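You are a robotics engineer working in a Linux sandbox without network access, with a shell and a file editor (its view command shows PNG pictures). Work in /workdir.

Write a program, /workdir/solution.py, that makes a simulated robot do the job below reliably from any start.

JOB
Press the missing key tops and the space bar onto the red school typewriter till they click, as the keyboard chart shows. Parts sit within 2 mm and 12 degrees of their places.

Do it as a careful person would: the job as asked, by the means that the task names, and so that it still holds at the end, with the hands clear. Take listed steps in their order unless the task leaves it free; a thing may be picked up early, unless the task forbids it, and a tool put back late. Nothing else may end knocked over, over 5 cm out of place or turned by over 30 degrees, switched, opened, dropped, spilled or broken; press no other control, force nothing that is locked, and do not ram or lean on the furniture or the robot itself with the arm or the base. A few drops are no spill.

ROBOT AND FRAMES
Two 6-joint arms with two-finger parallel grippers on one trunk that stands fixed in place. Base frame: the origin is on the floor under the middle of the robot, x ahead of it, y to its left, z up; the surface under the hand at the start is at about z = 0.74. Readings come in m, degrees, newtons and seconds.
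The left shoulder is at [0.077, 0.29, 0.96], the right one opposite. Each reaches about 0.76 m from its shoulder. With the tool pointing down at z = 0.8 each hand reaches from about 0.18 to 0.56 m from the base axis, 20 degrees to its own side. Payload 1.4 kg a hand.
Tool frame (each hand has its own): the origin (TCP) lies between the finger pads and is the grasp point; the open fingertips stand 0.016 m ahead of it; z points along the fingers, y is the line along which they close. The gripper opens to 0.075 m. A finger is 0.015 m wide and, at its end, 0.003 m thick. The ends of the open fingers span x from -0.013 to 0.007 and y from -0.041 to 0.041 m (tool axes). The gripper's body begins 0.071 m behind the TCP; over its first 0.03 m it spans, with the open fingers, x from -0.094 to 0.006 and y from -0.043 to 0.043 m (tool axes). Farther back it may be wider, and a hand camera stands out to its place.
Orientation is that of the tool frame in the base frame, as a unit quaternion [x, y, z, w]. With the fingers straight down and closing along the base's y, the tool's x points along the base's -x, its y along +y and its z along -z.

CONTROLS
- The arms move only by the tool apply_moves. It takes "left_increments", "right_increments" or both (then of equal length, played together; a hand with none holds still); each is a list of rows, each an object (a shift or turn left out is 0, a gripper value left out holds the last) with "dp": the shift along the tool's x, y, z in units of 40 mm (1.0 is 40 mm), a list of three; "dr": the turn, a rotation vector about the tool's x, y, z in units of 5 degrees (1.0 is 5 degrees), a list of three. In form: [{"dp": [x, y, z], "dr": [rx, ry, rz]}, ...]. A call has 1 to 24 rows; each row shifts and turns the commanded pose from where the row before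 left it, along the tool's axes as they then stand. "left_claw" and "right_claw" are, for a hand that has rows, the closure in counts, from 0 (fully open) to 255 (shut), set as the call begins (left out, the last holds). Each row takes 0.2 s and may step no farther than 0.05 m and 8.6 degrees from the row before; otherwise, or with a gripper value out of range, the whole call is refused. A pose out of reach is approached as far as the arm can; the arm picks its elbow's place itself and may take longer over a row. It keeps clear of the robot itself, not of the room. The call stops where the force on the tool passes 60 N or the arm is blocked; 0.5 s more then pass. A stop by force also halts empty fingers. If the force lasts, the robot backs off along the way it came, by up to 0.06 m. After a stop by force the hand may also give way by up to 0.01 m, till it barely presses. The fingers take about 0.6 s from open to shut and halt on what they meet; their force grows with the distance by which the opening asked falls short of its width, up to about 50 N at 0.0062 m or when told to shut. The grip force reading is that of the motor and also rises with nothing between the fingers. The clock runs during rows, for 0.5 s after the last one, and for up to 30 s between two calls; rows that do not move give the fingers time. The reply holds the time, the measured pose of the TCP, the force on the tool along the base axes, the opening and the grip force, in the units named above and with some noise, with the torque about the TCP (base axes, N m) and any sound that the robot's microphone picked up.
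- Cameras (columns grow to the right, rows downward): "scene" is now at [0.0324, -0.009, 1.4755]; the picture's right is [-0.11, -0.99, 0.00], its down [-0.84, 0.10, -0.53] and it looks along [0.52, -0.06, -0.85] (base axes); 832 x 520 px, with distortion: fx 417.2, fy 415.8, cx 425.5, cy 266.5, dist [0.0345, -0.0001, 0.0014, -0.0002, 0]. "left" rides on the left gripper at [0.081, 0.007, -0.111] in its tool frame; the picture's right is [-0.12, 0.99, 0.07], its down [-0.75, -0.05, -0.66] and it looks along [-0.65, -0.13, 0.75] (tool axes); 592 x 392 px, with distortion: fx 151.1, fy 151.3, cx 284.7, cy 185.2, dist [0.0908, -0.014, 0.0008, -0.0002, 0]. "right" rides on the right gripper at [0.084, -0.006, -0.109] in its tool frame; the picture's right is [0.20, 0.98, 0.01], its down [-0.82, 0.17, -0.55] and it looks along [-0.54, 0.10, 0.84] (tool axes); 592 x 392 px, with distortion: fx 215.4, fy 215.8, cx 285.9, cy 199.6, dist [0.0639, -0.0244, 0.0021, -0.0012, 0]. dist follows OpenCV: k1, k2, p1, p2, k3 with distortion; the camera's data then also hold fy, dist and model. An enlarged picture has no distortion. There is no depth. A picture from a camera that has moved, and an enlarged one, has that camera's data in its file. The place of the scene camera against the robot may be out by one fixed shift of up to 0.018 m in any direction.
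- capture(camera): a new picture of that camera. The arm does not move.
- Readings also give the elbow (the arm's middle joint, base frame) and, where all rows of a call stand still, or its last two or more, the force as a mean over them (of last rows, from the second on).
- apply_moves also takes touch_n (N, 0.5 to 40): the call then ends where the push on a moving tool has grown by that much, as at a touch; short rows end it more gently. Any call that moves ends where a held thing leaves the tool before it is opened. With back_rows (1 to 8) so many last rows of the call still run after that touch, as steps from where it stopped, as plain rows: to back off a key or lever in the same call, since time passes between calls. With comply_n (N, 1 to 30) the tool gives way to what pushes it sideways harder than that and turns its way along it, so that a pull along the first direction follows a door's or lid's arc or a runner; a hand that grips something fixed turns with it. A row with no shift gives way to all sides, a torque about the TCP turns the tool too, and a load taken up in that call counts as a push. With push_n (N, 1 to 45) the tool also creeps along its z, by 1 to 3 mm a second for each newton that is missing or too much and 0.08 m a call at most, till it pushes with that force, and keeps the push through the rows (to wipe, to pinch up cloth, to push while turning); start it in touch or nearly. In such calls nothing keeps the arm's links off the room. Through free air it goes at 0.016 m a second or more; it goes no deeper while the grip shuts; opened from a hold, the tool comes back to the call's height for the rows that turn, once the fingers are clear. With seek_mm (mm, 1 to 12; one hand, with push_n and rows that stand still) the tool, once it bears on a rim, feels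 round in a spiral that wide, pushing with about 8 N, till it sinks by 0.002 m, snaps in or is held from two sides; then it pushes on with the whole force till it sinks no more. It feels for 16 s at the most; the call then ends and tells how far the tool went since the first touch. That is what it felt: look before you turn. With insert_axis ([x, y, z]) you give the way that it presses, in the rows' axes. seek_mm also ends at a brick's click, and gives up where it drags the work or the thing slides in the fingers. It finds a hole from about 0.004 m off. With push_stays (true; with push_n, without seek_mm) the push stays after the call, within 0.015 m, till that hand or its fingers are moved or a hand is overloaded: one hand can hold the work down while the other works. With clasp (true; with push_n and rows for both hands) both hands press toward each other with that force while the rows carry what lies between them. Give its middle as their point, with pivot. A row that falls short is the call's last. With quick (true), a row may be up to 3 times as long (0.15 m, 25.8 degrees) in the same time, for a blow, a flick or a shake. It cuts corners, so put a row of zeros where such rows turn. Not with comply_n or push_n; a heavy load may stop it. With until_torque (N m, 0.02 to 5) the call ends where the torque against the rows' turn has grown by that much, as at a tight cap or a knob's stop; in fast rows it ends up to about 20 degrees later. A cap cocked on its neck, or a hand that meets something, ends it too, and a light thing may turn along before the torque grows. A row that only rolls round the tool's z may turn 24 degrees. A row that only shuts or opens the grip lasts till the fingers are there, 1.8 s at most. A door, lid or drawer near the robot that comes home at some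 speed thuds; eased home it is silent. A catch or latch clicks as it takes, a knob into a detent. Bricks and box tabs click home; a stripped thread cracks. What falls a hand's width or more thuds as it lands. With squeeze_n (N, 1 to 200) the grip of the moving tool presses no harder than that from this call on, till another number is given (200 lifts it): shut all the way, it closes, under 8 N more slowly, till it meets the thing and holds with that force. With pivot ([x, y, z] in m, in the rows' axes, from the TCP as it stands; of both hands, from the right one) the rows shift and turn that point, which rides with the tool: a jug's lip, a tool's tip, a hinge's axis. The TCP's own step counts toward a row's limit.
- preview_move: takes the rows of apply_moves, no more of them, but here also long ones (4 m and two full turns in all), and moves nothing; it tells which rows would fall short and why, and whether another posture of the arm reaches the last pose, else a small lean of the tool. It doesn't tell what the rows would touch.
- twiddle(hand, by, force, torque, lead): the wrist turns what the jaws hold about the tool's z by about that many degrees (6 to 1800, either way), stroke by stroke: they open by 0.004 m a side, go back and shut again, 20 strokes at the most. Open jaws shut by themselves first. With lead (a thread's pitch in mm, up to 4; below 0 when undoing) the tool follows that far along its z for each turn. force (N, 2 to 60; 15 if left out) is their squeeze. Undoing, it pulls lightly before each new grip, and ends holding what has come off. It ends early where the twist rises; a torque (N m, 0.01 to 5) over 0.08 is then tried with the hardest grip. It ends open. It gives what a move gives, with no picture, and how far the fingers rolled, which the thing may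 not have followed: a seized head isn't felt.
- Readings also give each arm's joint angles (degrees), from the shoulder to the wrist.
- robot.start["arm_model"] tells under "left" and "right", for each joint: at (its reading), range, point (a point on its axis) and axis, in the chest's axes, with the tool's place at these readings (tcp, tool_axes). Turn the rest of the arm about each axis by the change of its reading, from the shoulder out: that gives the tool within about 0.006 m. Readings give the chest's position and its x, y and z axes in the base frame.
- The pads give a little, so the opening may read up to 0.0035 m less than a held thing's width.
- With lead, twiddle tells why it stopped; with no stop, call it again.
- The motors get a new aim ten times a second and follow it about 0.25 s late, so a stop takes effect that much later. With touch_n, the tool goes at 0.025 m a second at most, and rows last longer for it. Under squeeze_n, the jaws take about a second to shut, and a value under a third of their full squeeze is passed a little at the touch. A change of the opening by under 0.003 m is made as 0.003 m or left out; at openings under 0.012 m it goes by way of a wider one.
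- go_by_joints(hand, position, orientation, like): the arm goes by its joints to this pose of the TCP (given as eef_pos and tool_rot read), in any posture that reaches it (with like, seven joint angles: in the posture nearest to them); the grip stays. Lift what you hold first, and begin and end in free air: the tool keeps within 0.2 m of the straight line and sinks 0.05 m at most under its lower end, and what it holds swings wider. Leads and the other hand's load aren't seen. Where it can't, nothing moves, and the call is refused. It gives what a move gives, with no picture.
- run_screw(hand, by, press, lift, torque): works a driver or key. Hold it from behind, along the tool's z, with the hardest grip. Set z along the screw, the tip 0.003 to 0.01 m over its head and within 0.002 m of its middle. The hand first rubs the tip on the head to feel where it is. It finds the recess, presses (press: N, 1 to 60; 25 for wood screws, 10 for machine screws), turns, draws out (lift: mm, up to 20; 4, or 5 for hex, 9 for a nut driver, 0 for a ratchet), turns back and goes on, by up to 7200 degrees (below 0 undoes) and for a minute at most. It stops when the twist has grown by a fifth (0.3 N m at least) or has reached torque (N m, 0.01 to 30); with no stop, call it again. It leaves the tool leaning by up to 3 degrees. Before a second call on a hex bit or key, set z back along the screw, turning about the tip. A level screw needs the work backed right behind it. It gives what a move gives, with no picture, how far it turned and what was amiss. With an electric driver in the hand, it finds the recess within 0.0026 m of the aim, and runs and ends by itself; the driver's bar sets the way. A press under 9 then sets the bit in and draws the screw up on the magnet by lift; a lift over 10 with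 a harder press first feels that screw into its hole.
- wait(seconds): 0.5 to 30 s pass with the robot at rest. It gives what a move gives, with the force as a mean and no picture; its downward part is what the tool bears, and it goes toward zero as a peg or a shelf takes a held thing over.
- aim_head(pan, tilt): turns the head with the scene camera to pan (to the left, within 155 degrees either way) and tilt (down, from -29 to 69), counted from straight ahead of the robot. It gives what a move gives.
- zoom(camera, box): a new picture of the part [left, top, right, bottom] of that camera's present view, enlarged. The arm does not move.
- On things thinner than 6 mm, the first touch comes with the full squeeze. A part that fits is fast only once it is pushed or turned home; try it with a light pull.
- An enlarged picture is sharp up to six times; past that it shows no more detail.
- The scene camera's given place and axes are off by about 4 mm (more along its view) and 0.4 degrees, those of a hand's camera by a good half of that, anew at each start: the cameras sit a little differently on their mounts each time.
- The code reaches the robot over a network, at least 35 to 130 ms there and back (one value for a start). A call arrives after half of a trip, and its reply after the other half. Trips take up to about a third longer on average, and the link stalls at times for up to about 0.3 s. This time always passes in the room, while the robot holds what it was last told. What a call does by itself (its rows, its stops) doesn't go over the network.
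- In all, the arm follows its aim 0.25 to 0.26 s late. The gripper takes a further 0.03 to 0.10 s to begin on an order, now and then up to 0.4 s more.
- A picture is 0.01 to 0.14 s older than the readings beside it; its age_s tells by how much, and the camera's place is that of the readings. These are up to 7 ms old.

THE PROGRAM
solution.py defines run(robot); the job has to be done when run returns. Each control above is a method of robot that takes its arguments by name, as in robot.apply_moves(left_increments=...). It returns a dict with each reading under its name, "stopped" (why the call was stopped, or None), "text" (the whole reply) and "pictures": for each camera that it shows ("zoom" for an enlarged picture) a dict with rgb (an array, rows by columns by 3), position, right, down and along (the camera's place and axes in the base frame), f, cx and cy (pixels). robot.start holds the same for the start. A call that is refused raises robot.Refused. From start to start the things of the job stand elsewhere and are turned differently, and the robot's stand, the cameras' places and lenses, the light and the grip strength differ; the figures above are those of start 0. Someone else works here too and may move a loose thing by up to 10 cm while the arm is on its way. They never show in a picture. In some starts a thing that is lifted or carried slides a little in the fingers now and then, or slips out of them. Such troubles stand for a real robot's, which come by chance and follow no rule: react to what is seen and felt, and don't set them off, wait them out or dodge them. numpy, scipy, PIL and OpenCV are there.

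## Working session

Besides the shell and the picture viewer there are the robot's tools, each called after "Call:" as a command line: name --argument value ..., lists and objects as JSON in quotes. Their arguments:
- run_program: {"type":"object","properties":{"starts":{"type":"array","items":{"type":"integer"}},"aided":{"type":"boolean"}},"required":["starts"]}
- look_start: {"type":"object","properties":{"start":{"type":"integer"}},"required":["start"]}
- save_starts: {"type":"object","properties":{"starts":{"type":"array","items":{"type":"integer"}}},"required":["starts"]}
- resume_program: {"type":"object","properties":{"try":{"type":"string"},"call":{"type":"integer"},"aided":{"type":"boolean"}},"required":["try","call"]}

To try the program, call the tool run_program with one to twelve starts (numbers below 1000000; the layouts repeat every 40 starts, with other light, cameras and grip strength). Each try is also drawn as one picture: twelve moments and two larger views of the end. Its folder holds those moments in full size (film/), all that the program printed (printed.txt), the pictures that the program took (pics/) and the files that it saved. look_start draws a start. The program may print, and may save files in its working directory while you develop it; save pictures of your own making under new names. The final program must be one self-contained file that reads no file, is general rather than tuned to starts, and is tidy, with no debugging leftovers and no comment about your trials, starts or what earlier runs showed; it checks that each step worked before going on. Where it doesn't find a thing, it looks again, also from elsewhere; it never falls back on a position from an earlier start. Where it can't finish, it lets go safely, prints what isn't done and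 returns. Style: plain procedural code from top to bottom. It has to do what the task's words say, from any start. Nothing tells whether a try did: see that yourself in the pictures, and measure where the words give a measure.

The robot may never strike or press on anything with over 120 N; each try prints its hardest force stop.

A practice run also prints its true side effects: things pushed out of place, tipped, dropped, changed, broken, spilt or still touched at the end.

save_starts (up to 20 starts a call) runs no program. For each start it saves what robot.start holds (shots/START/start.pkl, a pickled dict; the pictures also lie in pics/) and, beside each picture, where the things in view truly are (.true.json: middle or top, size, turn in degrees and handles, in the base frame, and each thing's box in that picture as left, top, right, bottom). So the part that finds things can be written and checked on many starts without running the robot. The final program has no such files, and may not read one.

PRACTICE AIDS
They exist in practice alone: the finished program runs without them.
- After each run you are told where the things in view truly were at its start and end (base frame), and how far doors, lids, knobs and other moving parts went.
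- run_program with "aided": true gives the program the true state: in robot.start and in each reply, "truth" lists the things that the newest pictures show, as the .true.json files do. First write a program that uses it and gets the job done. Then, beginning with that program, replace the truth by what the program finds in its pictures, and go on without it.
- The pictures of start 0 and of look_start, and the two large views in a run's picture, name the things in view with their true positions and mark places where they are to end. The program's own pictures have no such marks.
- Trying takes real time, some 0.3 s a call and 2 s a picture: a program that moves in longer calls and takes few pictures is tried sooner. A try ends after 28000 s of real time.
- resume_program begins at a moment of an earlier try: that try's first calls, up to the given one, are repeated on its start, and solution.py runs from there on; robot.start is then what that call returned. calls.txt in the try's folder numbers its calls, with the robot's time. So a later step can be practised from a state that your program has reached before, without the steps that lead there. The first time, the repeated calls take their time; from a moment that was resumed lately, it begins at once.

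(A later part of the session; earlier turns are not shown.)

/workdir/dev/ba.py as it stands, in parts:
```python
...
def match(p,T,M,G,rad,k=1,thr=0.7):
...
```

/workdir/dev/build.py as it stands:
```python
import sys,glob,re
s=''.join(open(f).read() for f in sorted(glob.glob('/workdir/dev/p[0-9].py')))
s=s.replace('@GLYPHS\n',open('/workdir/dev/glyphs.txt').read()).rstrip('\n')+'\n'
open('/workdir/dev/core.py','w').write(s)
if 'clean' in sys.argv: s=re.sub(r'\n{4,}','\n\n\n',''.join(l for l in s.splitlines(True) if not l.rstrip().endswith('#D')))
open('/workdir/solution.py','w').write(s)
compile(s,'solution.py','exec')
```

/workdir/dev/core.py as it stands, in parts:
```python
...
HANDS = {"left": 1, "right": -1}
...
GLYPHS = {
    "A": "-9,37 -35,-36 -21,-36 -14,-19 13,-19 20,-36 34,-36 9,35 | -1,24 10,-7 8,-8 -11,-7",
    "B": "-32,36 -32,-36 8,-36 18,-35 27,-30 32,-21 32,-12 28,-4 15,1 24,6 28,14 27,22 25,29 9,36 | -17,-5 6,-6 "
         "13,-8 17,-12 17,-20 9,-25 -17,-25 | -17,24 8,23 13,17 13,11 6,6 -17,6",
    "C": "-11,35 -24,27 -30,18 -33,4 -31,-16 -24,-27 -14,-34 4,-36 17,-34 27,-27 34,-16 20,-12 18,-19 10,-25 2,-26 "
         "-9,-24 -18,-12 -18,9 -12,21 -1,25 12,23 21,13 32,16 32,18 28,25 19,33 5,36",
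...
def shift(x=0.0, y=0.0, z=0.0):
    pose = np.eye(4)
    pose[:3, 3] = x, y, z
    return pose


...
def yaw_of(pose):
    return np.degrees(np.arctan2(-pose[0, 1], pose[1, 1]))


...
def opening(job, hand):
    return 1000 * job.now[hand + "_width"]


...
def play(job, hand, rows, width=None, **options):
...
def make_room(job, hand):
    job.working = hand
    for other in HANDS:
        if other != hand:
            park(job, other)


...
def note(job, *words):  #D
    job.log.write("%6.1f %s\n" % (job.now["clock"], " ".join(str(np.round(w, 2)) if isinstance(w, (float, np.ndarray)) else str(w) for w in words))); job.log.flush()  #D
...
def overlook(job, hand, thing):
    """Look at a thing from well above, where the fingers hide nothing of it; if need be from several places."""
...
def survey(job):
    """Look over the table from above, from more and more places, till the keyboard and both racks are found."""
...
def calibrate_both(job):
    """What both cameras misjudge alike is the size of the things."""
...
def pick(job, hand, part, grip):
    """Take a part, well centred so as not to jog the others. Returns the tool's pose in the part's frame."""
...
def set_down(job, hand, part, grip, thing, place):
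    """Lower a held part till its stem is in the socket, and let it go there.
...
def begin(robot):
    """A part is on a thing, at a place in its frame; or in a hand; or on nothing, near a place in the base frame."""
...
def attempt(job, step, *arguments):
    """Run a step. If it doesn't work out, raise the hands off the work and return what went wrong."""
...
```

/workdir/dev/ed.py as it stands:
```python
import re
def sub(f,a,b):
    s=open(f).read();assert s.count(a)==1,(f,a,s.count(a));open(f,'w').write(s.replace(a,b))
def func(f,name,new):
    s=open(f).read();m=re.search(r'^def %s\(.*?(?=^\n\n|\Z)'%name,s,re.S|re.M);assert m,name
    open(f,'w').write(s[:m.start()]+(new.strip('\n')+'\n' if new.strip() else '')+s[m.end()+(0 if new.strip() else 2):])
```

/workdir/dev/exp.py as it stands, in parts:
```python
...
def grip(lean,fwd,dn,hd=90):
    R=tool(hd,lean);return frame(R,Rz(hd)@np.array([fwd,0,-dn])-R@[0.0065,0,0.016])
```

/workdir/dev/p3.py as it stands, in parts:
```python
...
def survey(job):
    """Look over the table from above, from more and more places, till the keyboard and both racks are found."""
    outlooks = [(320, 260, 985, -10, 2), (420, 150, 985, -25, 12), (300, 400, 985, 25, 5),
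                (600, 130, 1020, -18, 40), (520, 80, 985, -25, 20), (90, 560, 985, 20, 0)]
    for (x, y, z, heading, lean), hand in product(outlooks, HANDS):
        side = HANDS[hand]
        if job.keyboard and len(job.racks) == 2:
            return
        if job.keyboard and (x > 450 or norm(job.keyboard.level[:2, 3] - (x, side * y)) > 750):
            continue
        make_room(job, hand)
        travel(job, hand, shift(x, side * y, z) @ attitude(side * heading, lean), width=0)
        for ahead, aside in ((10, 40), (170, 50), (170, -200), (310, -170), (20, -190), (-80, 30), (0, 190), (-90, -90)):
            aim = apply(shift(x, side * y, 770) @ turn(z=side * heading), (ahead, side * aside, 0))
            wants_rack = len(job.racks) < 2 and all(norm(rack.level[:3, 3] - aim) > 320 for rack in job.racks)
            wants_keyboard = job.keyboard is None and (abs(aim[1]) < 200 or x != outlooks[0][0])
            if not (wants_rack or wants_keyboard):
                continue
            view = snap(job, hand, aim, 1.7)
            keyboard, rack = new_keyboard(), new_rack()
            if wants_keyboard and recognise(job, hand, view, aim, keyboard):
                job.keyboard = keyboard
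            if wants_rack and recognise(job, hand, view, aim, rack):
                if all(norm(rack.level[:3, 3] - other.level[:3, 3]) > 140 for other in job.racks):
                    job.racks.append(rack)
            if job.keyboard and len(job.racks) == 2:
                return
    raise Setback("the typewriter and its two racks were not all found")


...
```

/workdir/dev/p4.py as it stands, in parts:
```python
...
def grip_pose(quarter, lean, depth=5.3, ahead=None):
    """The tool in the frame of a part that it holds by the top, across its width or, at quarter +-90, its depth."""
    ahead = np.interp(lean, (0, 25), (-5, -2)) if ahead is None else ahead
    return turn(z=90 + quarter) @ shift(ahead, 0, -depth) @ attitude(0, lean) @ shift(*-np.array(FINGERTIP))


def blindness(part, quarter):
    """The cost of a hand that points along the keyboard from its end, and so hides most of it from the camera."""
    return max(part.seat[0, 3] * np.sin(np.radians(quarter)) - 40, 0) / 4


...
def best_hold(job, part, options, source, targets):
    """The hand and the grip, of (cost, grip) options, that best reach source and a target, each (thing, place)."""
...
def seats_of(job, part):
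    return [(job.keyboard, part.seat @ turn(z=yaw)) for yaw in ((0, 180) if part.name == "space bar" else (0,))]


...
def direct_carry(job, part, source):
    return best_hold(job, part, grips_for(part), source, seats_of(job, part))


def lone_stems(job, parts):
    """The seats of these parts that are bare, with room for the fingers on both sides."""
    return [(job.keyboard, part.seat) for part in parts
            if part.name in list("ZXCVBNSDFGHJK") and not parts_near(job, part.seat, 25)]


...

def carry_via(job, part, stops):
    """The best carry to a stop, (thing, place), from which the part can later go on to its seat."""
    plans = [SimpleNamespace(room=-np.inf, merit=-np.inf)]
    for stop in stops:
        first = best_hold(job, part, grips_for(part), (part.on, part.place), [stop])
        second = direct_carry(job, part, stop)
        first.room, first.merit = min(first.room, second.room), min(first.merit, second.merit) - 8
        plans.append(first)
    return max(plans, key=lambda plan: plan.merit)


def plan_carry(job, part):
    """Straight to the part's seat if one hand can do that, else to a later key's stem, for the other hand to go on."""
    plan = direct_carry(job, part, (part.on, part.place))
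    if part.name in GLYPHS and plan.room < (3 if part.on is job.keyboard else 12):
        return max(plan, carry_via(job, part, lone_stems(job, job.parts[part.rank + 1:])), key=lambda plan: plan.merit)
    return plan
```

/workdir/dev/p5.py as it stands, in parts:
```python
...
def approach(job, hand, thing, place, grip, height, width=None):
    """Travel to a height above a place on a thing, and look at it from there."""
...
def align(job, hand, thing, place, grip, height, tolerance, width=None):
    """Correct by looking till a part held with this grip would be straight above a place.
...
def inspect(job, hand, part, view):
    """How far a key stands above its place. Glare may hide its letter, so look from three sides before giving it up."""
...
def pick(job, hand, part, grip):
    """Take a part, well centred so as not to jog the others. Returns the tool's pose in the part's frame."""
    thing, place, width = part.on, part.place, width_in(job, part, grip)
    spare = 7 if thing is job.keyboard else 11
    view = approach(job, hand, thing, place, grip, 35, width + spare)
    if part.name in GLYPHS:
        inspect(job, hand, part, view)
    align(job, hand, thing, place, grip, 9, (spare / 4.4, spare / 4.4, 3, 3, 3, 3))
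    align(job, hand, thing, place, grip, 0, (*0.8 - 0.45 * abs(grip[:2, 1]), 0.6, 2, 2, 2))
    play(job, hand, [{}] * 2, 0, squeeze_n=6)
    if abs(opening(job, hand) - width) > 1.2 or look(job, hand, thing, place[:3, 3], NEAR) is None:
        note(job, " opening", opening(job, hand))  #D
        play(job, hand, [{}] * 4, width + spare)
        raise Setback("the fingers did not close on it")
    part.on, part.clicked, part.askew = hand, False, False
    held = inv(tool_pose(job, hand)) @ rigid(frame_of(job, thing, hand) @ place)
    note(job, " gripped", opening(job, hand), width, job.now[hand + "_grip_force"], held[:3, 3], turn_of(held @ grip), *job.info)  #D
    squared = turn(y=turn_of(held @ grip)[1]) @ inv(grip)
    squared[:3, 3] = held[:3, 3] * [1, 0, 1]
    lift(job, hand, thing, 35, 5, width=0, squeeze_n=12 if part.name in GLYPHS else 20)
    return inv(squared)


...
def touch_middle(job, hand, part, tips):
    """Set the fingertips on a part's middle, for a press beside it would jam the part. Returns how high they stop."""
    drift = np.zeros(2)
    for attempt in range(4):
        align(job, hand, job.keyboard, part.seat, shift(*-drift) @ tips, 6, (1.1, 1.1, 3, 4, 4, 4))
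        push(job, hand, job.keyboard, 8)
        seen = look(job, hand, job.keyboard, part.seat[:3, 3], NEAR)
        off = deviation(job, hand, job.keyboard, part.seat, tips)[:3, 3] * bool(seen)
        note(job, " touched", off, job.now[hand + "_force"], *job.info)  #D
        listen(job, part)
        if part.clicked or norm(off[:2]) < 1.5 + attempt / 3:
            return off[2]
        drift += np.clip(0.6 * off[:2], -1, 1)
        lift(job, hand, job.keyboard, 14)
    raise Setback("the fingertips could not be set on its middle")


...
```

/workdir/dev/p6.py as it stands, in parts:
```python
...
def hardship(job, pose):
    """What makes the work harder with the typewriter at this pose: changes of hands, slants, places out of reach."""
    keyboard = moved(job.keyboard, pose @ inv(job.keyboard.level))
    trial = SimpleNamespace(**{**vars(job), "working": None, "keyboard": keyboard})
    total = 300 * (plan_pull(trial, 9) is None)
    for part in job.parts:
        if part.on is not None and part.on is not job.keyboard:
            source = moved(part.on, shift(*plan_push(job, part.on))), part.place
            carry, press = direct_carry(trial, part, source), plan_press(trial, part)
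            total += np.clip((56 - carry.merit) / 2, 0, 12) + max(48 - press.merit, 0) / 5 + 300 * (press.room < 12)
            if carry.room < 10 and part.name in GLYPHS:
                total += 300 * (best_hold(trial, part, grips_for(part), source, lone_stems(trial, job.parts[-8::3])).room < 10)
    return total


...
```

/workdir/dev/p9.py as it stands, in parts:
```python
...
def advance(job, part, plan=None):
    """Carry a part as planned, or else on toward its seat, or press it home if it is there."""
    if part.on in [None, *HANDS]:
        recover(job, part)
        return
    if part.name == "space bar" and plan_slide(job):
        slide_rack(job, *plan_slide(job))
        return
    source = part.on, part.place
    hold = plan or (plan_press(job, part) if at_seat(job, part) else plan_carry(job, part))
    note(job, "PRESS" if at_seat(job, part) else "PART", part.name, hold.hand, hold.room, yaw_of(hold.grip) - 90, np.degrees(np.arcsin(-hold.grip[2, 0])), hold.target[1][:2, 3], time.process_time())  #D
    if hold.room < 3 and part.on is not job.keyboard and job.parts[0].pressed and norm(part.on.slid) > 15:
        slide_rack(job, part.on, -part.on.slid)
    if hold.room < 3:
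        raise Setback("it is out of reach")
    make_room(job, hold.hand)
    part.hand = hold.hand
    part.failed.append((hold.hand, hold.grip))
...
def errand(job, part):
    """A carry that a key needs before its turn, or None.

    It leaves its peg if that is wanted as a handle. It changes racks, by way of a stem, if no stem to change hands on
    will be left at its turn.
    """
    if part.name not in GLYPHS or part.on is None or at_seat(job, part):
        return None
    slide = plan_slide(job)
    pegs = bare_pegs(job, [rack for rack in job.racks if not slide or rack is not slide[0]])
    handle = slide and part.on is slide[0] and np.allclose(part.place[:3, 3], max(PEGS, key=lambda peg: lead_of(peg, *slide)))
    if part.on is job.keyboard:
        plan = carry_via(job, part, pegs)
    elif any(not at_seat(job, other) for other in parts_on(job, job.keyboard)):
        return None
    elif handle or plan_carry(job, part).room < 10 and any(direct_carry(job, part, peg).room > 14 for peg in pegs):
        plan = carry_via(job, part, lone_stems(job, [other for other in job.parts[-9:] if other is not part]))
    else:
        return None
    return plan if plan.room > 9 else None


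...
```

```bash
cd /workdir && cat > dev/ts.py <<'EOF'
import re,glob,numpy as np
ok=[];bad=[]
for d in sorted(glob.glob('/workdir/runs/0[34][0-9]_*/log.txt')):
    if int(d.split('/')[-2][:3])<36: continue
    for b in re.split(r'\n(?= *[\d.]+ (?:PART|PRESS|STROKES|FETCH))',open(d).read()):
        m=re.match(r' *([\d.]+) PRESS (\S+) (\S+) \S+ (\S+) (\S+)',b)
        t=re.findall(r'touched \[(.*?)\]',b);i=re.findall(r'inspect .* (\S+)\n',b);p=re.findall(r'pushed .* (\d+)\n',b)
        if m and m[2]!='space' and t:
            o=np.array(t[-1].split(),float)
            (ok if 'True' in b else bad).append((d.split('/')[-2],m[1],m[2],m[4],m[5],o,float(i[0]),p[-1] if p else 8))
print(len(ok),len(bad));z=np.array([r[5][2]-r[6] for r in ok if r[7]!=8]);print(len(z),np.percentile(z,[0,1,10,50,90,97,99,100]).round(2))
for r in bad+[r for r in ok if int(r[7])>=40 or r[5][2]-r[6]>1.3]:print(*r)
EOF
python3 dev/ts.py | head -50; python3 dev/jolt.py | tail -4 | cut -c1-150
```

```text
949 3
199 [-1.7  -1.56 -1.26 -0.43 -0.03  0.08  0.16  1.86]
036_start59 1574.6 G 0.0 24.0 [0.16 2.76 3.53] 1.51 8
042_start145 1504.3 J 0.0 24.0 [ 0.87 -2.84 -0.18] 1.52 8
045_start57 783.2 L 0.0 24.0 [-0.69  1.6   3.5 ] 1.41 45
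036_start107 2518.2 H 0.0 32.0 [ 0.82 -1.83  0.16] 0.92 45
036_start59 1783.7 F 0.0 24.0 [0.91 0.15 0.31] 1.48 45
036_start68 1104.4 A 0.0 24.0 [ 0.55 -0.1   0.14] 1.38 45
037_start46 241.3 M 0.0 24.0 [ 0.78 -0.35  0.43] 1.41 45
037_start46 543.0 L 0.0 24.0 [-0.53  1.64  3.18] 1.32 20
039_start136 615.0 ('SHIFT', 'left', '0.0', '28.0') [-0.54 -0.03 -0.38] [-1.5 -0.4 -0.4] [ 0.17 -0.13  0.16] 0.13
042_start151 146.3 ('M', 'right', '90.0', '10.0') [0.24 0.61 0.06] [-0.8  2.5  0.3] [-0.36 -0.01  0.89] 0.25
045_start188 934.5 ('F', 'right', '0.0', '28.0') [ 0.21 -0.25 -0.45] [1.3 0.1 0.2] [-0.04 -0.14  0.02] 0.11
045_start35 127.3 ('M', 'right', '90.0', '10.0') [ 0.34 -0.16 -0.27] [-0.1  1.6  0.8] [-0.02 -0.31  0.56] 0.31
```

```bash
cd /workdir/dev && python3 - <<'EOF'
from ed import *
sub('p3.py','(90, 560, 985, 20, 0)]','(10, 570, 985, 10, 0)]')
func('p4.py','grips_for','''
def grips_for(part, from_stem=False, to_seat=False):
    """(cost, grip). From the front the hand has to lean, for its fingers to clear the row of keys behind.

    From the side a finger has to go between the rows. That is better only for A, which is fitted between two keys.
    """
    hemmed = part.name == "A" and to_seat
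    cost = 8 if hemmed or part.name == "space bar" else 18 + 14 * from_stem
    grips = [(cost + abs(lean - 10) / 3 + blindness(part, quarter), grip_pose(quarter, lean))
             for quarter in (90, -90) for lean in range(0, 36, 5)]
    if part.name == "space bar":
        return grips + [(cost + 18, shift(-32 * grip[1, 1]) @ grip) for cost, grip in grips]
    depth = 4.2 if hemmed else 4.5 if part.name == "SHIFT" else 5.3
    return grips + [(20 * hemmed + abs(lean - 28) * 0.8, grip_pose(0, lean, depth)) for lean in range(24, 41, 4)]
''')
sub('p4.py','''    return best_hold(job, part, grips_for(part), source, seats_of(job, part))''','''    return best_hold(job, part, grips_for(part, source[0] is job.keyboard, True), source, seats_of(job, part))''')
sub('p4.py','''def carry_via(job, part, stops):''','''def carry_via(job, part, source, stops):''')
sub('p4.py','''grips_for(part), (part.on, part.place), [stop])''','''grips_for(part, source[0] is job.keyboard), source, [stop])''')
func('p4.py','plan_carry','''
def plan_carry(job, part):
    """Straight to the part's seat if one hand can do that, else to a later key's stem, for the other hand to go on."""
    source = part.on, part.place
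    plans = [direct_carry(job, part, source)]
    if part.name in GLYPHS and plans[0].room < (3 if part.on is job.keyboard else 12):
        plans.append(carry_via(job, part, source, lone_stems(job, job.parts[part.rank + 1:])))
    return max(plans, key=lambda plan: plan.merit)
''')
sub('p9.py','carry_via(job, part, pegs)','carry_via(job, part, (part.on, part.place), pegs)')
sub('p9.py','''        plan = carry_via(job, part, lone_stems(job, [other for other in job.parts[-9:] if other is not part]))''','''        stems = lone_stems(job, [other for other in job.parts[-9:] if other is not part])
        plan = carry_via(job, part, (part.on, part.place), stems)''')
sub('p6.py','''                total += 300 * (best_hold(trial, part, grips_for(part), source, lone_stems(trial, job.parts[-8::3])).room < 10)''','''                carry = carry_via(trial, part, source, lone_stems(trial, job.parts[-8::6]))
                total += 300 if carry.room < 10 else max(30 - carry.merit, 0)''')
sub('p6.py','np.clip((56 - carry.merit) / 2, 0, 12)','np.clip((52 - carry.merit) / 2.5, 0, 12)')
sub('p5.py','''    spare = 7 if thing is job.keyboard else 11
    view = approach(job, hand, thing, place, grip, 35, width + spare)
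    if part.name in GLYPHS:
        inspect(job, hand, part, view)
    align(job, hand, thing, place, grip, 9, (spare / 4.4, spare / 4.4, 3, 3, 3, 3))
    align(job, hand, thing, place, grip, 0, (*0.8 - 0.45 * abs(grip[:2, 1]), 0.6, 2, 2, 2))
    play(job, hand, [{}] * 2, 0, squeeze_n=6)
''','''    between_rows = thing is job.keyboard and part.name in GLYPHS and abs(grip[1, 1]) > 0.5
    spare = 4 if between_rows else 7 if thing is job.keyboard else 11
    view = approach(job, hand, thing, place, grip, 35, width + spare)
    if part.name in GLYPHS:
        inspect(job, hand, part, view)
    if between_rows:
        align(job, hand, thing, place, shift(y=-1) @ grip, 16, (1, 0.7, 3, 3, 3, 3))
        align(job, hand, thing, place, shift(y=-1.3) @ grip, 0.5, (0.8, 1.1, 1, 2, 2, 2))
    else:
        align(job, hand, thing, place, grip, 9, (spare / 4.4, spare / 4.4, 3, 3, 3, 3))
        align(job, hand, thing, place, grip, 0, (*0.8 - 0.45 * abs(grip[:2, 1]), 0.6, 2, 2, 2))
    play(job, hand, [{}] * 2, 0, squeeze_n=6)
    if opening(job, hand) > width + 0.7:
        play(job, hand, [{}] * 5, 0)
''')
sub('p5.py','''        if part.clicked or norm(off[:2]) < 1.5 + attempt / 3:''','''        if part.clicked or norm(off[:2]) < (1.5 if off[2] < 2.5 else 0.9) + attempt / 3:''')
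EOF
python3 build.py; (python3 tp.py 17 24 3 14 16 27 37 0 1 2 4 5 6 7 9 10 11 12 13 15 18 22 25 26 31 32 34 35 36 38 39 > /tmp/a.txt &  python3 tp.py 8 20 21 23 28 29 30 19 33 > /tmp/b.txt; wait; cat /tmp/a.txt /tmp/b.txt | sed -E 's/\|[^|=]*\|/||/g; s/\|[^|=]*\|/||/g;s/\|\| [^|=]*\|/|||/g')
```

```text
17 2843 | l3,-139 q-90 l20 n6/1>(293,475,102) i8 => 18 N V Z SH L K G D S pull 0 5s
24 2808 | l3,-139 q-90 l20 n6/1>(583,78,12) i5 => 24 sp pull 80 10s
3 3908 ||| l3,-139 q-90 l20 n8/1>(452,30,0) i0 => 0  pull 0 12s
14 158 |||| r14,-139 q90 l40 n7/1>(504,41,-11) i1 => 8  pull 0 29s
16 9903 ||| l3,-139 q-90 l20 n8/1>(545,17,5) i0 => 17  pull 0 23s
27 9232 ||| r13,-139 q90 l30 n7/1>(544,-59,-6) i0 => 11  pull 0 18s
37 9217 || l10,-139 q90 l10 n10/1>(550,-59,-27) i0 => 6  pull 0 7s
1 19 => 19  pull 0 2s
2 13 => 13  pull 0 2s
4 339 | l3,-139 q-90 l20 n4/1>(465,-100,1) i0 => 34 H pull 0 16s
6 6 => 6  pull 0 0s
7 9 => 9  pull 0 0s
9 19 | l3,-139 q-90 l20 n2/1>(546,-70,-11) i28 => 4  pull 0 3s
10 53 | l3,-139 q-90 l20 n4/1>(534,35,3) i14 => 13  pull 0 6s
12 9 => 9  pull 0 0s
13 15 => 15  pull 0 2s
15 53 | l3,-139 q-90 l20 n5/1>(529,-1,-7) i6 => 3  pull 0 2s
18 21 | l3,-139 q-90 l20 n2/1>(524,-64,0) i7 => 2  pull 0 2s
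22 21 | l3,-139 q-90 l20 n4/1>(465,21,-4) i0 => 1  pull 0 3s
25 14 | l1,-139 q-90 l40 n3/1>(552,-103,-12) i33 => 1  pull 0 2s
31 11 => 11  pull 0 1s
32 68 || l1,-139 q-90 l40 n5/1>(557,-19,7) i9 => 19 sp pull 45 12s
34 82 => 82 Z SH pull 0 4s
35 7 => 7  pull 0 0s
36 7 => 7  pull 0 0s
38 6 => 6  pull 0 0s
39 11 => 11  pull 0 1s
8 1375 | r12,-139 q90 l20 n5/1>(569,-62,-15) i22 => 11  pull 0 5s
20 119 | r12,-139 q90 l20 n4/1>(583,-75,-9) i40 => 19 sp pull 0 6s
21 82 || l1,-139 q-90 l40 n4/1>(585,-14,0) i2 => 18 sp pull 25 12s
23 1023 | r12,-139 q90 l20 n5/1>(567,-86,-4) i11 => 25 sp pull 25 11s
28 91 | l1,-139 q-90 l40 n4/1>(566,-54,-1) i33 => 16 sp pull 25 5s
29 104 | r12,-139 q90 l20 n5/1>(554,-75,-6) i5 => 16  pull 0 6s
30 405 | l3,-139 q-90 l20 n3/1>(584,95,17) i0 => 27 sp pull 0 12s
19 13820 |||| l1,-139 q-90 l40 n10/4>(620,16,60) i0 ||| l1,-139 q-90 l40 n5/1>(511,-70,-2) i0 => 14  pull 0 70s
33 13231 |||| l13,-139 q90 l30 n8/2>(548,40,-61) i0 | r14,-139 q90 l40 n10/1>(477,-22,-19) i0 => 19  pull 0 39s
```

```bash
cd /workdir/dev && python3 - <<'EOF'
from ed import *
sub('p6.py','job.parts[-8::6]','job.parts[-8::3]')
EOF
python3 build.py; python3 tp.py 4 34; grep -h "PART H" ../runs/0[234]*_start{4,44,84,124}/log.txt 2>/dev/null| cut -c1-80; cat > x2.py <<'EOF'


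whole_run = run
def run(robot):
    if robot.start["left_eef_pos"][1] > 0.5:
        return whole_run(robot)
    cv2.setNumThreads(1)
    job = begin(robot)
    survey(job); calibrate_both(job)
    for hand in HANDS: overlook(job, hand, job.keyboard)
    by = lambda name: next(p for p in job.parts[::-1] if p.name == name)
    for name, stem in (("SHIFT", "K"), ("B", "G"), ("N", "V"), ("X", "S"), ("K", "D"), ("C", "N"), ("G", "J")):
        part, stop = by(name), (job.keyboard, by(stem).seat)
        def trial(job):
            source = part.on, part.place
            for a, b, options in ((source, stop, grips_for(part)), (stop, stop, grips_for(part)[:16]), (stop, source, grips_for(part)[:16])):
                hold = best_hold(job, part, options, a, [b])
                note(job, "PART", part.name, hold.hand, hold.room, yaw_of(hold.grip) - 90, np.degrees(np.arcsin(-hold.grip[2, 0])), hold.target[1][:2, 3], time.process_time())
                if hold.room < 8: hold = best_hold(job, part, grips_for(part), a, [b])
                make_room(job, hold.hand)
                set_down(job, hold.hand, part, pick(job, hold.hand, part, hold.grip), *b)
        attempt(job, trial)
EOF
cat core.py x2.py > ../solution.py
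```

```text
4 339 | l3,-139 q-90 l20 n4/1>(465,-100,1) i0 => 34 H pull 0 16s
34 82 => 82 Z SH pull 0 4s
 715.2 PART H right 35.0 0.0 28.0 [ 10.61 -86.35] 22.87
 603.5 PART H right 35.0 0.0 28.0 [ 10.61 -86.35] 18.03
```

Call:
run_program --starts '[57,97,137,177,0,151,2]' --aided true

```text
start 57: the program ran to its end; ended at 1053 s after 1010 calls; force stops 0; side effects: none; picture: runs/046_start57/film.png
truly, at the start (base frame, m): red school typewriter middle [0.369, 0.444, 0.808], turned 34.0 degrees; space bar middle [0.5, 0.144, 0.756], turned 130.0 degrees; letter a key top middle [0.429, 0.049, 0.756], turned -37.0 degrees; letter s key top middle [0.044, 0.559, 0.756], turned -52.0 degrees; letter d key top middle [0.01, 0.475, 0.756], turned -52.0 degrees; letter f key top middle [0.489, 0.054, 0.756], turned -37.0 degrees; letter g key top middle [0.07, 0.464, 0.756], turned -52.0 degrees; letter h key top middle [0.466, 0.022, 0.756], turned -37.0 degrees; letter j key top middle [0.453, 0.081, 0.756], turned -37.0 degrees; letter k key top middle [0.101, 0.488, 0.756], turned -52.0 degrees; letter l key top middle [0.013, 0.535, 0.756], turned -52.0 degrees; letter z key top middle [0.039, 0.439, 0.756], turned -52.0 degrees; letter x key top middle [0.477, 0.112, 0.756], turned -37.0 degrees; letter c key top middle [0.417, 0.107, 0.756], turned -37.0 degrees; letter v key top middle [-0.018, 0.51, 0.756], turned -52.0 degrees; letter b key top middle [0.44, 0.139, 0.756], turned -37.0 degrees
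truly, at the end (base frame, m): red school typewriter middle [0.293, 0.489, 0.808], turned 19.0 degrees; space bar middle [0.345, 0.384, 0.769], turned -161.0 degrees; letter a key top middle [0.254, 0.391, 0.78], turned 19.0 degrees; letter s key top middle [0.271, 0.396, 0.78], turned 19.0 degrees; letter d key top middle [0.287, 0.402, 0.78], turned 19.0 degrees; letter f key top middle [0.303, 0.408, 0.78], turned 18.0 degrees; letter g key top middle [0.32, 0.413, 0.78], turned 19.0 degrees; letter h key top middle [0.336, 0.419, 0.78], turned 19.0 degrees; letter j key top middle [0.352, 0.424, 0.78], turned 18.0 degrees; letter k key top middle [0.368, 0.43, 0.78], turned 19.0 degrees; letter l key top middle [0.385, 0.435, 0.78], turned 18.0 degrees; letter z key top middle [0.266, 0.376, 0.772], turned 19.0 degrees; letter x key top middle [0.282, 0.382, 0.772], turned 19.0 degrees; letter c key top middle [0.299, 0.387, 0.772], turned 19.0 degrees; letter v key top middle [0.316, 0.393, 0.772], turned 18.0 degrees; letter b key top middle [0.332, 0.399, 0.772], turned 19.0 degrees

start 97: the program ran to its end; ended at 377 s after 380 calls; force stops 0; side effects: none; picture: runs/046_start97/film.png
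truly, at the start (base frame, m): red school typewriter middle [0.369, 0.444, 0.808], turned 34.0 degrees; space bar middle [0.5, 0.144, 0.756], turned 130.0 degrees; letter a key top middle [0.429, 0.049, 0.756], turned -37.0 degrees; letter f key top middle [0.489, 0.054, 0.756], turned -37.0 degrees; letter h key top middle [0.466, 0.022, 0.756], turned -37.0 degrees; letter j key top middle [0.453, 0.081, 0.756], turned -37.0 degrees; letter k key top middle [0.101, 0.488, 0.756], turned -52.0 degrees; letter x key top middle [0.477, 0.112, 0.756], turned -37.0 degrees; letter c key top middle [0.417, 0.107, 0.756], turned -37.0 degrees; letter b key top middle [0.44, 0.139, 0.756], turned -37.0 degrees; letter m key top middle [0.393, 0.076, 0.756], turned -37.0 degrees; shift key top middle [0.513, 0.085, 0.756], turned -37.0 degrees; key top rack middle [0.039, 0.497, 0.745], turned -52.0 degrees; key top rack middle [0.46, 0.09, 0.745], turned -37.0 degrees
truly, at the end (base frame, m): red school typewriter middle [0.369, 0.444, 0.808], turned 34.0 degrees; space bar middle [0.501, 0.145, 0.756], turned 130.0 degrees; letter a key top middle [0.43, 0.05, 0.756], turned -37.0 degrees; letter f key top middle [0.49, 0.054, 0.756], turned -37.0 degrees; letter h key top middle [0.466, 0.023, 0.756], turned -37.0 degrees; letter j key top middle [0.454, 0.081, 0.756], turned -37.0 degrees; letter k key top middle [0.101, 0.488, 0.756], turned -52.0 degrees; letter x key top middle [0.373, 0.349, 0.78], turned 34.0 degrees; letter c key top middle [0.417, 0.109, 0.756], turned -37.0 degrees; letter b key top middle [0.441, 0.14, 0.756], turned -37.0 degrees; letter n key top middle [0.542, 0.228, 0.741], turned 172.0 degrees; letter m key top middle [0.394, 0.077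, 0.756], turned -37.0 degrees; shift key top middle [0.513, 0.086, 0.756], turned -37.0 degrees; key top rack middle [0.039, 0.497, 0.745], turned -52.0 degrees; key top rack middle [0.46, 0.09, 0.745], turned -37.0 degrees
truly, parts that move: brown carton right wall turns from 90 (shut) to 0 (open) degrees: 2 at the start, 2 to 2 on the way, 2 at the end; brown carton back wall turns from 90 (shut) to 0 (open) degrees: 178 at the start, 178 to 178 on the way, 178 at the end; brown carton right bottom flap turns from 90 (shut) to 0 (open) degrees: -0 at the start, -0 to -0 on the way, -0 at the end; brown carton back bottom flap turns from 90 (shut) to 0 (open) degrees: 0 at the start, 0 to 0 on the way, 0 at the end

start 137: the program ran to its end; ended at 351 s after 361 calls; force stops 0; side effects: none; picture: runs/046_start137/film.png
truly, at the start (base frame, m): red school typewriter middle [0.369, 0.444, 0.808], turned 34.0 degrees; space bar middle [0.5, 0.144, 0.756], turned 130.0 degrees; letter a key top middle [0.429, 0.049, 0.756], turned -37.0 degrees; letter f key top middle [0.489, 0.054, 0.756], turned -37.0 degrees; letter h key top middle [0.466, 0.022, 0.756], turned -37.0 degrees; letter j key top middle [0.453, 0.081, 0.756], turned -37.0 degrees; letter x key top middle [0.477, 0.112, 0.756], turned -37.0 degrees; letter c key top middle [0.417, 0.107, 0.756], turned -37.0 degrees; letter b key top middle [0.44, 0.139, 0.756], turned -37.0 degrees; letter m key top middle [0.393, 0.076, 0.756], turned -37.0 degrees; shift key top middle [0.513, 0.085, 0.756], turned -37.0 degrees; key top rack middle [0.46, 0.09, 0.745], turned -37.0 degrees; key top rack middle [0.039, 0.497, 0.745], turned -52.0 degrees
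truly, at the end (base frame, m): red school typewriter middle [0.369, 0.444, 0.808], turned 34.0 degrees; space bar middle [0.506, 0.149, 0.756], turned 129.0 degrees; letter a key top middle [0.434, 0.055, 0.756], turned -37.0 degrees; letter f key top middle [0.494, 0.059, 0.756], turned -37.0 degrees; letter h key top middle [0.47, 0.028, 0.756], turned -37.0 degrees; letter j key top middle [0.458, 0.087, 0.756], turned -37.0 degrees; letter x key top middle [0.373, 0.348, 0.78], turned 35.0 degrees; letter c key top middle [0.422, 0.113, 0.756], turned -38.0 degrees; letter b key top middle [0.446, 0.145, 0.756], turned -38.0 degrees; letter m key top middle [0.398, 0.082, 0.756], turned -37.0 degrees; shift key top middle [0.518, 0.091, 0.756], turned -37.0 degrees; key top rack middle [0.039, 0.497, 0.745], turned -52.0 degrees; key top rack middle [0.465, 0.095, 0.745], turned -37.0 degrees
truly, parts that move: brown carton right bottom flap turns from 90 (shut) to 0 (open) degrees: -0 at the start, -0 to -0 on the way, -0 at the end; brown carton back wall turns from 90 (shut) to 0 (open) degrees: 178 at the start, 178 to 178 on the way, 178 at the end; brown carton back bottom flap turns from 90 (shut) to 0 (open) degrees: 0 at the start, 0 to 0 on the way, 0 at the end; brown carton back top flap turns from 90 (shut) to 0 (open) degrees: 0 at the start, 0 to 0 on the way, 0 at the end

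start 177: the program ran to its end; ended at 368 s after 365 calls; force stops 0; side effects: none; picture: runs/046_start177/film.png
truly, at the start (base frame, m): red school typewriter middle [0.369, 0.444, 0.808], turned 34.0 degrees; space bar middle [0.5, 0.144, 0.756], turned 130.0 degrees; letter a key top middle [0.429, 0.049, 0.756], turned -37.0 degrees; letter s key top middle [0.044, 0.559, 0.756], turned -52.0 degrees; letter f key top middle [0.489, 0.054, 0.756], turned -37.0 degrees; letter h key top middle [0.466, 0.022, 0.756], turned -37.0 degrees; letter j key top middle [0.453, 0.081, 0.756], turned -37.0 degrees; letter l key top middle [0.013, 0.535, 0.756], turned -52.0 degrees; letter x key top middle [0.477, 0.112, 0.756], turned -37.0 degrees; letter c key top middle [0.417, 0.107, 0.756], turned -37.0 degrees; letter v key top middle [-0.018, 0.51, 0.756], turned -52.0 degrees; letter b key top middle [0.44, 0.139, 0.756], turned -37.0 degrees; letter n key top middle [0.072, 0.524, 0.756], turned -52.0 degrees; letter m key top middle [0.393, 0.076, 0.756], turned -37.0 degrees; shift key top middle [0.041, 0.499, 0.756], turned -52.0 degrees; shift key top middle [0.513, 0.085, 0.756], turned -37.0 degrees
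truly, at the end (base frame, m): red school typewriter middle [0.369, 0.444, 0.808], turned 34.0 degrees; space bar middle [0.5, 0.144, 0.756], turned 130.0 degrees; letter a key top middle [0.43, 0.049, 0.756], turned -35.0 degrees; letter f key top middle [0.489, 0.054, 0.756], turned -37.0 degrees; letter h key top middle [0.466, 0.022, 0.756], turned -36.0 degrees; letter j key top middle [0.453, 0.081, 0.756], turned -37.0 degrees; letter x key top middle [0.373, 0.348, 0.78], turned 35.0 degrees; letter c key top middle [0.417, 0.108, 0.756], turned -37.0 degrees; letter b key top middle [0.44, 0.139, 0.756], turned -37.0 degrees; letter n key top middle [0.409, 0.372, 0.767], turned -87.0 degrees; letter m key top middle [0.393, 0.076, 0.756], turned -37.0 degrees; shift key top middle [0.513, 0.085, 0.756], turned -36.0 degrees; key top rack middle [0.039, 0.497, 0.745], turned -52.0 degrees; key top rack middle [0.46, 0.09, 0.745], turned -36.0 degrees

start 0: the program ran to its end; ended at 714 s after 634 calls; force stops 0; side effects: the hand isn't clear of top g; picture: runs/046_start0/film.png
truly, at the start (base frame, m): red school typewriter middle [0.537, -0.037, 0.816], turned -87.0 degrees; space bar middle [0.507, -0.298, 0.762], turned -87.0 degrees; letter a key top middle [0.383, -0.304, 0.761], turned -87.0 degrees; letter s key top middle [0.452, 0.314, 0.761], turned -89.0 degrees; letter d key top middle [0.37, 0.265, 0.761], turned -89.0 degrees; letter f key top middle [0.426, -0.349, 0.761], turned -87.0 degrees; letter g key top middle [0.413, 0.218, 0.761], turned -89.0 degrees; letter h key top middle [0.385, -0.351, 0.761], turned -87.0 degrees; letter j key top middle [0.424, -0.302, 0.761], turned -87.0 degrees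; letter k key top middle [0.454, 0.219, 0.761], turned -89.0 degrees; letter l key top middle [0.411, 0.313, 0.761], turned -89.0 degrees; letter z key top middle [0.371, 0.217, 0.761], turned -89.0 degrees; letter x key top middle [0.465, -0.3, 0.761], turned -87.0 degrees; letter c key top middle [0.422, -0.255, 0.761], turned -87.0 degrees; letter v key top middle [0.369, 0.312, 0.761], turned -89.0 degrees; letter b key top middle [0.463, -0.252, 0.761], turned -87.0 degrees
truly, at the end (base frame, m): red school typewriter middle [0.537, -0.037, 0.816], turned -87.0 degrees; space bar middle [0.507, -0.298, 0.762], turned -87.0 degrees; letter a key top middle [0.383, -0.304, 0.761], turned -87.0 degrees; letter s key top middle [0.452, 0.314, 0.761], turned -89.0 degrees; letter d key top middle [0.371, 0.264, 0.761], turned -89.0 degrees; letter f key top middle [0.426, -0.349, 0.761], turned -87.0 degrees; letter g key top middle [0.413, 0.218, 0.761], turned -88.0 degrees; letter h key top middle [0.385, -0.351, 0.761], turned -87.0 degrees; letter j key top middle [0.424, -0.302, 0.761], turned -87.0 degrees; letter k key top middle [0.455, 0.219, 0.761], turned -89.0 degrees; letter l key top middle [0.411, 0.313, 0.761], turned -89.0 degrees; letter z key top middle [0.372, 0.217, 0.761], turned -89.0 degrees; letter x key top middle [0.465, -0.3, 0.761], turned -87.0 degrees; letter c key top middle [0.421, -0.255, 0.761], turned -88.0 degrees; letter v key top middle [0.369, 0.312, 0.761], turned -89.0 degrees; letter b key top middle [0.453, -0.043, 0.787], turned -90.0 degrees

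start 151: the program ran to its end; ended at 643 s after 613 calls; force stops 0; side effects: none; picture: runs/046_start151/film.png
truly, at the start (base frame, m): red school typewriter middle [0.537, -0.017, 0.814], turned -92.0 degrees; space bar middle [0.438, -0.298, 0.764], turned 104.0 degrees; letter a key top middle [0.325, -0.326, 0.763], turned -76.0 degrees; letter s key top middle [0.464, 0.336, 0.763], turned -77.0 degrees; letter d key top middle [0.398, 0.275, 0.763], turned -77.0 degrees; letter f key top middle [0.373, -0.36, 0.763], turned -76.0 degrees; letter g key top middle [0.446, 0.241, 0.763], turned -77.0 degrees; letter h key top middle [0.335, -0.369, 0.763], turned -76.0 degrees; letter j key top middle [0.362, -0.316, 0.763], turned -76.0 degrees; letter k key top middle [0.484, 0.25, 0.763], turned -77.0 degrees; letter l key top middle [0.426, 0.328, 0.763], turned -77.0 degrees; letter z key top middle [0.408, 0.232, 0.763], turned -77.0 degrees; letter x key top middle [0.4, -0.307, 0.763], turned -76.0 degrees; letter c key top middle [0.352, -0.273, 0.763], turned -76.0 degrees; letter v key top middle [0.388, 0.319, 0.763], turned -77.0 degrees; letter b key top middle [0.39, -0.264, 0.763], turned -76.0 degrees
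truly, at the end (base frame, m): red school typewriter middle [0.537, -0.017, 0.814], turned -92.0 degrees; space bar middle [0.438, -0.298, 0.764], turned 104.0 degrees; letter a key top middle [0.325, -0.326, 0.763], turned -76.0 degrees; letter s key top middle [0.464, 0.337, 0.763], turned -77.0 degrees; letter d key top middle [0.398, 0.275, 0.763], turned -77.0 degrees; letter f key top middle [0.373, -0.36, 0.763], turned -76.0 degrees; letter g key top middle [0.446, 0.241, 0.763], turned -77.0 degrees; letter h key top middle [0.335, -0.369, 0.763], turned -76.0 degrees; letter j key top middle [0.362, -0.316, 0.763], turned -76.0 degrees; letter k key top middle [0.459, 0.019, 0.787], turned -92.0 degrees; letter l key top middle [0.426, 0.328, 0.763], turned -77.0 degrees; letter z key top middle [0.408, 0.232, 0.763], turned -77.0 degrees; letter x key top middle [0.4, -0.307, 0.763], turned -76.0 degrees; letter c key top middle [0.352, -0.273, 0.763], turned -76.0 degrees; letter v key top middle [0.388, 0.319, 0.763], turned -77.0 degrees; letter b key top middle [0.39, -0.264, 0.763], turned -76.0 degrees

start 2: the program ran to its end; ended at 688 s after 640 calls; force stops 0; side effects: none; picture: runs/046_start2/film.png
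truly, at the start (base frame, m): red school typewriter middle [0.575, 0.031, 0.809], turned -72.0 degrees; space bar middle [0.557, -0.288, 0.755], turned -87.0 degrees; letter a key top middle [0.432, -0.294, 0.754], turned -87.0 degrees; letter s key top middle [0.448, 0.343, 0.754], turned -68.0 degrees; letter d key top middle [0.39, 0.267, 0.754], turned -68.0 degrees; letter f key top middle [0.476, -0.34, 0.754], turned -87.0 degrees; letter g key top middle [0.446, 0.239, 0.754], turned -68.0 degrees; letter h key top middle [0.434, -0.342, 0.754], turned -87.0 degrees; letter j key top middle [0.474, -0.292, 0.754], turned -87.0 degrees; letter k key top middle [0.485, 0.255, 0.754], turned -68.0 degrees; letter l key top middle [0.41, 0.327, 0.754], turned -68.0 degrees; letter z key top middle [0.408, 0.223, 0.754], turned -68.0 degrees; letter x key top middle [0.515, -0.29, 0.754], turned -87.0 degrees; letter c key top middle [0.471, -0.245, 0.754], turned -87.0 degrees; letter v key top middle [0.372, 0.311, 0.754], turned -68.0 degrees; letter b key top middle [0.513, -0.243, 0.754], turned -87.0 degrees
truly, at the end (base frame, m): red school typewriter middle [0.576, 0.032, 0.809], turned -72.0 degrees; space bar middle [0.557, -0.288, 0.755], turned -87.0 degrees; letter a key top middle [0.432, -0.294, 0.754], turned -87.0 degrees; letter s key top middle [0.448, 0.343, 0.754], turned -67.0 degrees; letter d key top middle [0.39, 0.267, 0.754], turned -67.0 degrees; letter f key top middle [0.476, -0.34, 0.754], turned -87.0 degrees; letter g key top middle [0.447, 0.239, 0.754], turned -67.0 degrees; letter h key top middle [0.434, -0.342, 0.754], turned -87.0 degrees; letter j key top middle [0.474, -0.292, 0.754], turned -87.0 degrees; letter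 k key top middle [0.485, 0.255, 0.754], turned -65.0 degrees; letter l key top middle [0.41, 0.327, 0.754], turned -67.0 degrees; letter z key top middle [0.408, 0.223, 0.754], turned -67.0 degrees; letter x key top middle [0.479, 0.056, 0.78], turned -72.0 degrees; letter c key top middle [0.471, -0.245, 0.754], turned -87.0 degrees; letter v key top middle [0.372, 0.311, 0.754], turned -67.0 degrees; letter b key top middle [0.513, -0.243, 0.754], turned -90.0 degrees
```

```bash
cd /workdir && ls && ls dev && python3 dev/sm.py '046_*' | cut -c1-260 | head -60
```

```text
__pycache__
dev
mos.py
pics
runs
shots
show.py
solution.py
start0
tmp
__pycache__
al.py
ba.py
ba2.py
ba3.py
ba4.py
bak37
barack.py
build.py
cl.py
core.py
cr.py
dish.py
dr.py
e18.py
e19.py
e2.py
e20.py
e21.py
e22.py
e23.py
e24.py
e25.py
e26.py
e27.py
e28.py
e29.py
e3.py
e30.py
e31.py
e32.py
ed.py
er.py
ev.py
exp.py
fe.py
fing.py
glyphs.txt
init_model.py
jolt.py
kfit.py
kin.py
lay.py
lg.sh
m0.pkl
m1.pkl
m2.pkl
meas.py
mkmodel.py
model.pkl
mv.py
old
outl.py
ov.py
p0.py
p1.py
p2.py
p3.py
p4.py
p5.py
p6.py
p7.py
p9.py
r1.pkl
reach.py
rec.py
sh.py
sk.py
sm.py
stems.py
t1.py
t10.py
t11.py
t12.py
t13.py
t14.py
t15.py
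t16.py
t17.py
t18.py
t19.py
t2.py
t20.py
t21.py
t22.py
t23.py
t24.py
t3.py
t30.py
t31.py
t32.py
t41.py
t42.py
t43.py
t44.py
t5.py
t6.py
top.py
tp.py
ts.py
tz.py
vis.py
x1.py
x1a.py
x1b.py
x1c.py
x2.py
== 046_start0 0.9931 drags 0 SH SH' SH' B N N' N' X X' X' K K' K' C C' C' G G' G' | 
  198.2 PART B r q90 l10 #82-83  lost from sight i0.86/-0.09
== 046_start137 0.9296 drags 0 B' B' B' N X' C' C' C' | 
  85.6 PART SHIFT l q0 l24 #74-77  the hand could not be brought to its place i0.96/0.07
  188.8 PART N l q0 l24 #121-138  the hand could not be brought to its place i0.97/0.01
  221.8 PART X l q-90 l10 #139-151 0:2.3  it slipped from the fingers i0.96/0.03
  257.4 PART K l q-90 l10 #?-?  the hand did not get there
  342.3 PART G l q-90 l5 #?-?  the hand did not get there
== 046_start151 0.9115 drags 0 SH SH' SH' B B' B' N N' N' X X' X' K K' C C' C' | 
  372.7 PART X r q90 l25 #161-177 0:3.0  i0.62/-0.1 i0.82/0.42
  507.0 PART K l q-90 l10 #223-227  the hand could not be brought to its place i0.97/0.04
  615.9 PART G l q0 l28 #274-285  the hand could not be brought to its place i0.98/-0.15
== 046_start177 0.9388 drags 0 B' B' B' N X' C' C' C' | 
  90.7 PART SHIFT l q0 l24 #77-79  the hand could not be brought to its place i0.0/0.0 i0.96/0.03
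  196.2 PART N l q0 l24 #124-143  the hand could not be brought to its place i0.97/0.05
  239.3 PART X l q-90 l10 #144-156 0:2.3  it slipped from the fingers i0.97/0.07
  274.7 PART K l q-90 l10 #?-?  the hand did not get there
  358.6 PART G l q-90 l5 #?-?  the hand did not get there
== 046_start2 0.9825 drags 0 SH SH' SH' B B' B' N N' N' X X' K K' K' C C' C' G G' G' | 
  416.4 PART X r q90 l35 #176-182  the hand could not be brought to its place i0.94/-0.15
== 046_start57 0.9502 drags 4 S S sp' SH M N B V C X Z SH L K J H' G F D S A' | 40x1 8x18
== 046_start97 0.9501 drags 0 B' B' B' N X' C' C' C' | 
  94.4 PART SHIFT l q0 l24 #78-88  the hand could not be brought to its place i0.95/0.06
  200.2 PART N l q0 l24 #128-144  the hand could not be brought to its place i0.95/-0.02
  233.7 PART X l q-90 l10 #145-157 0:2.6  it slipped from the fingers i0.98/-0.01
  270.0 PART K l q-90 l10 #?-?  the hand did not get there
  363.9 PART G l q-90 l5 #?-?  the hand did not get there
```

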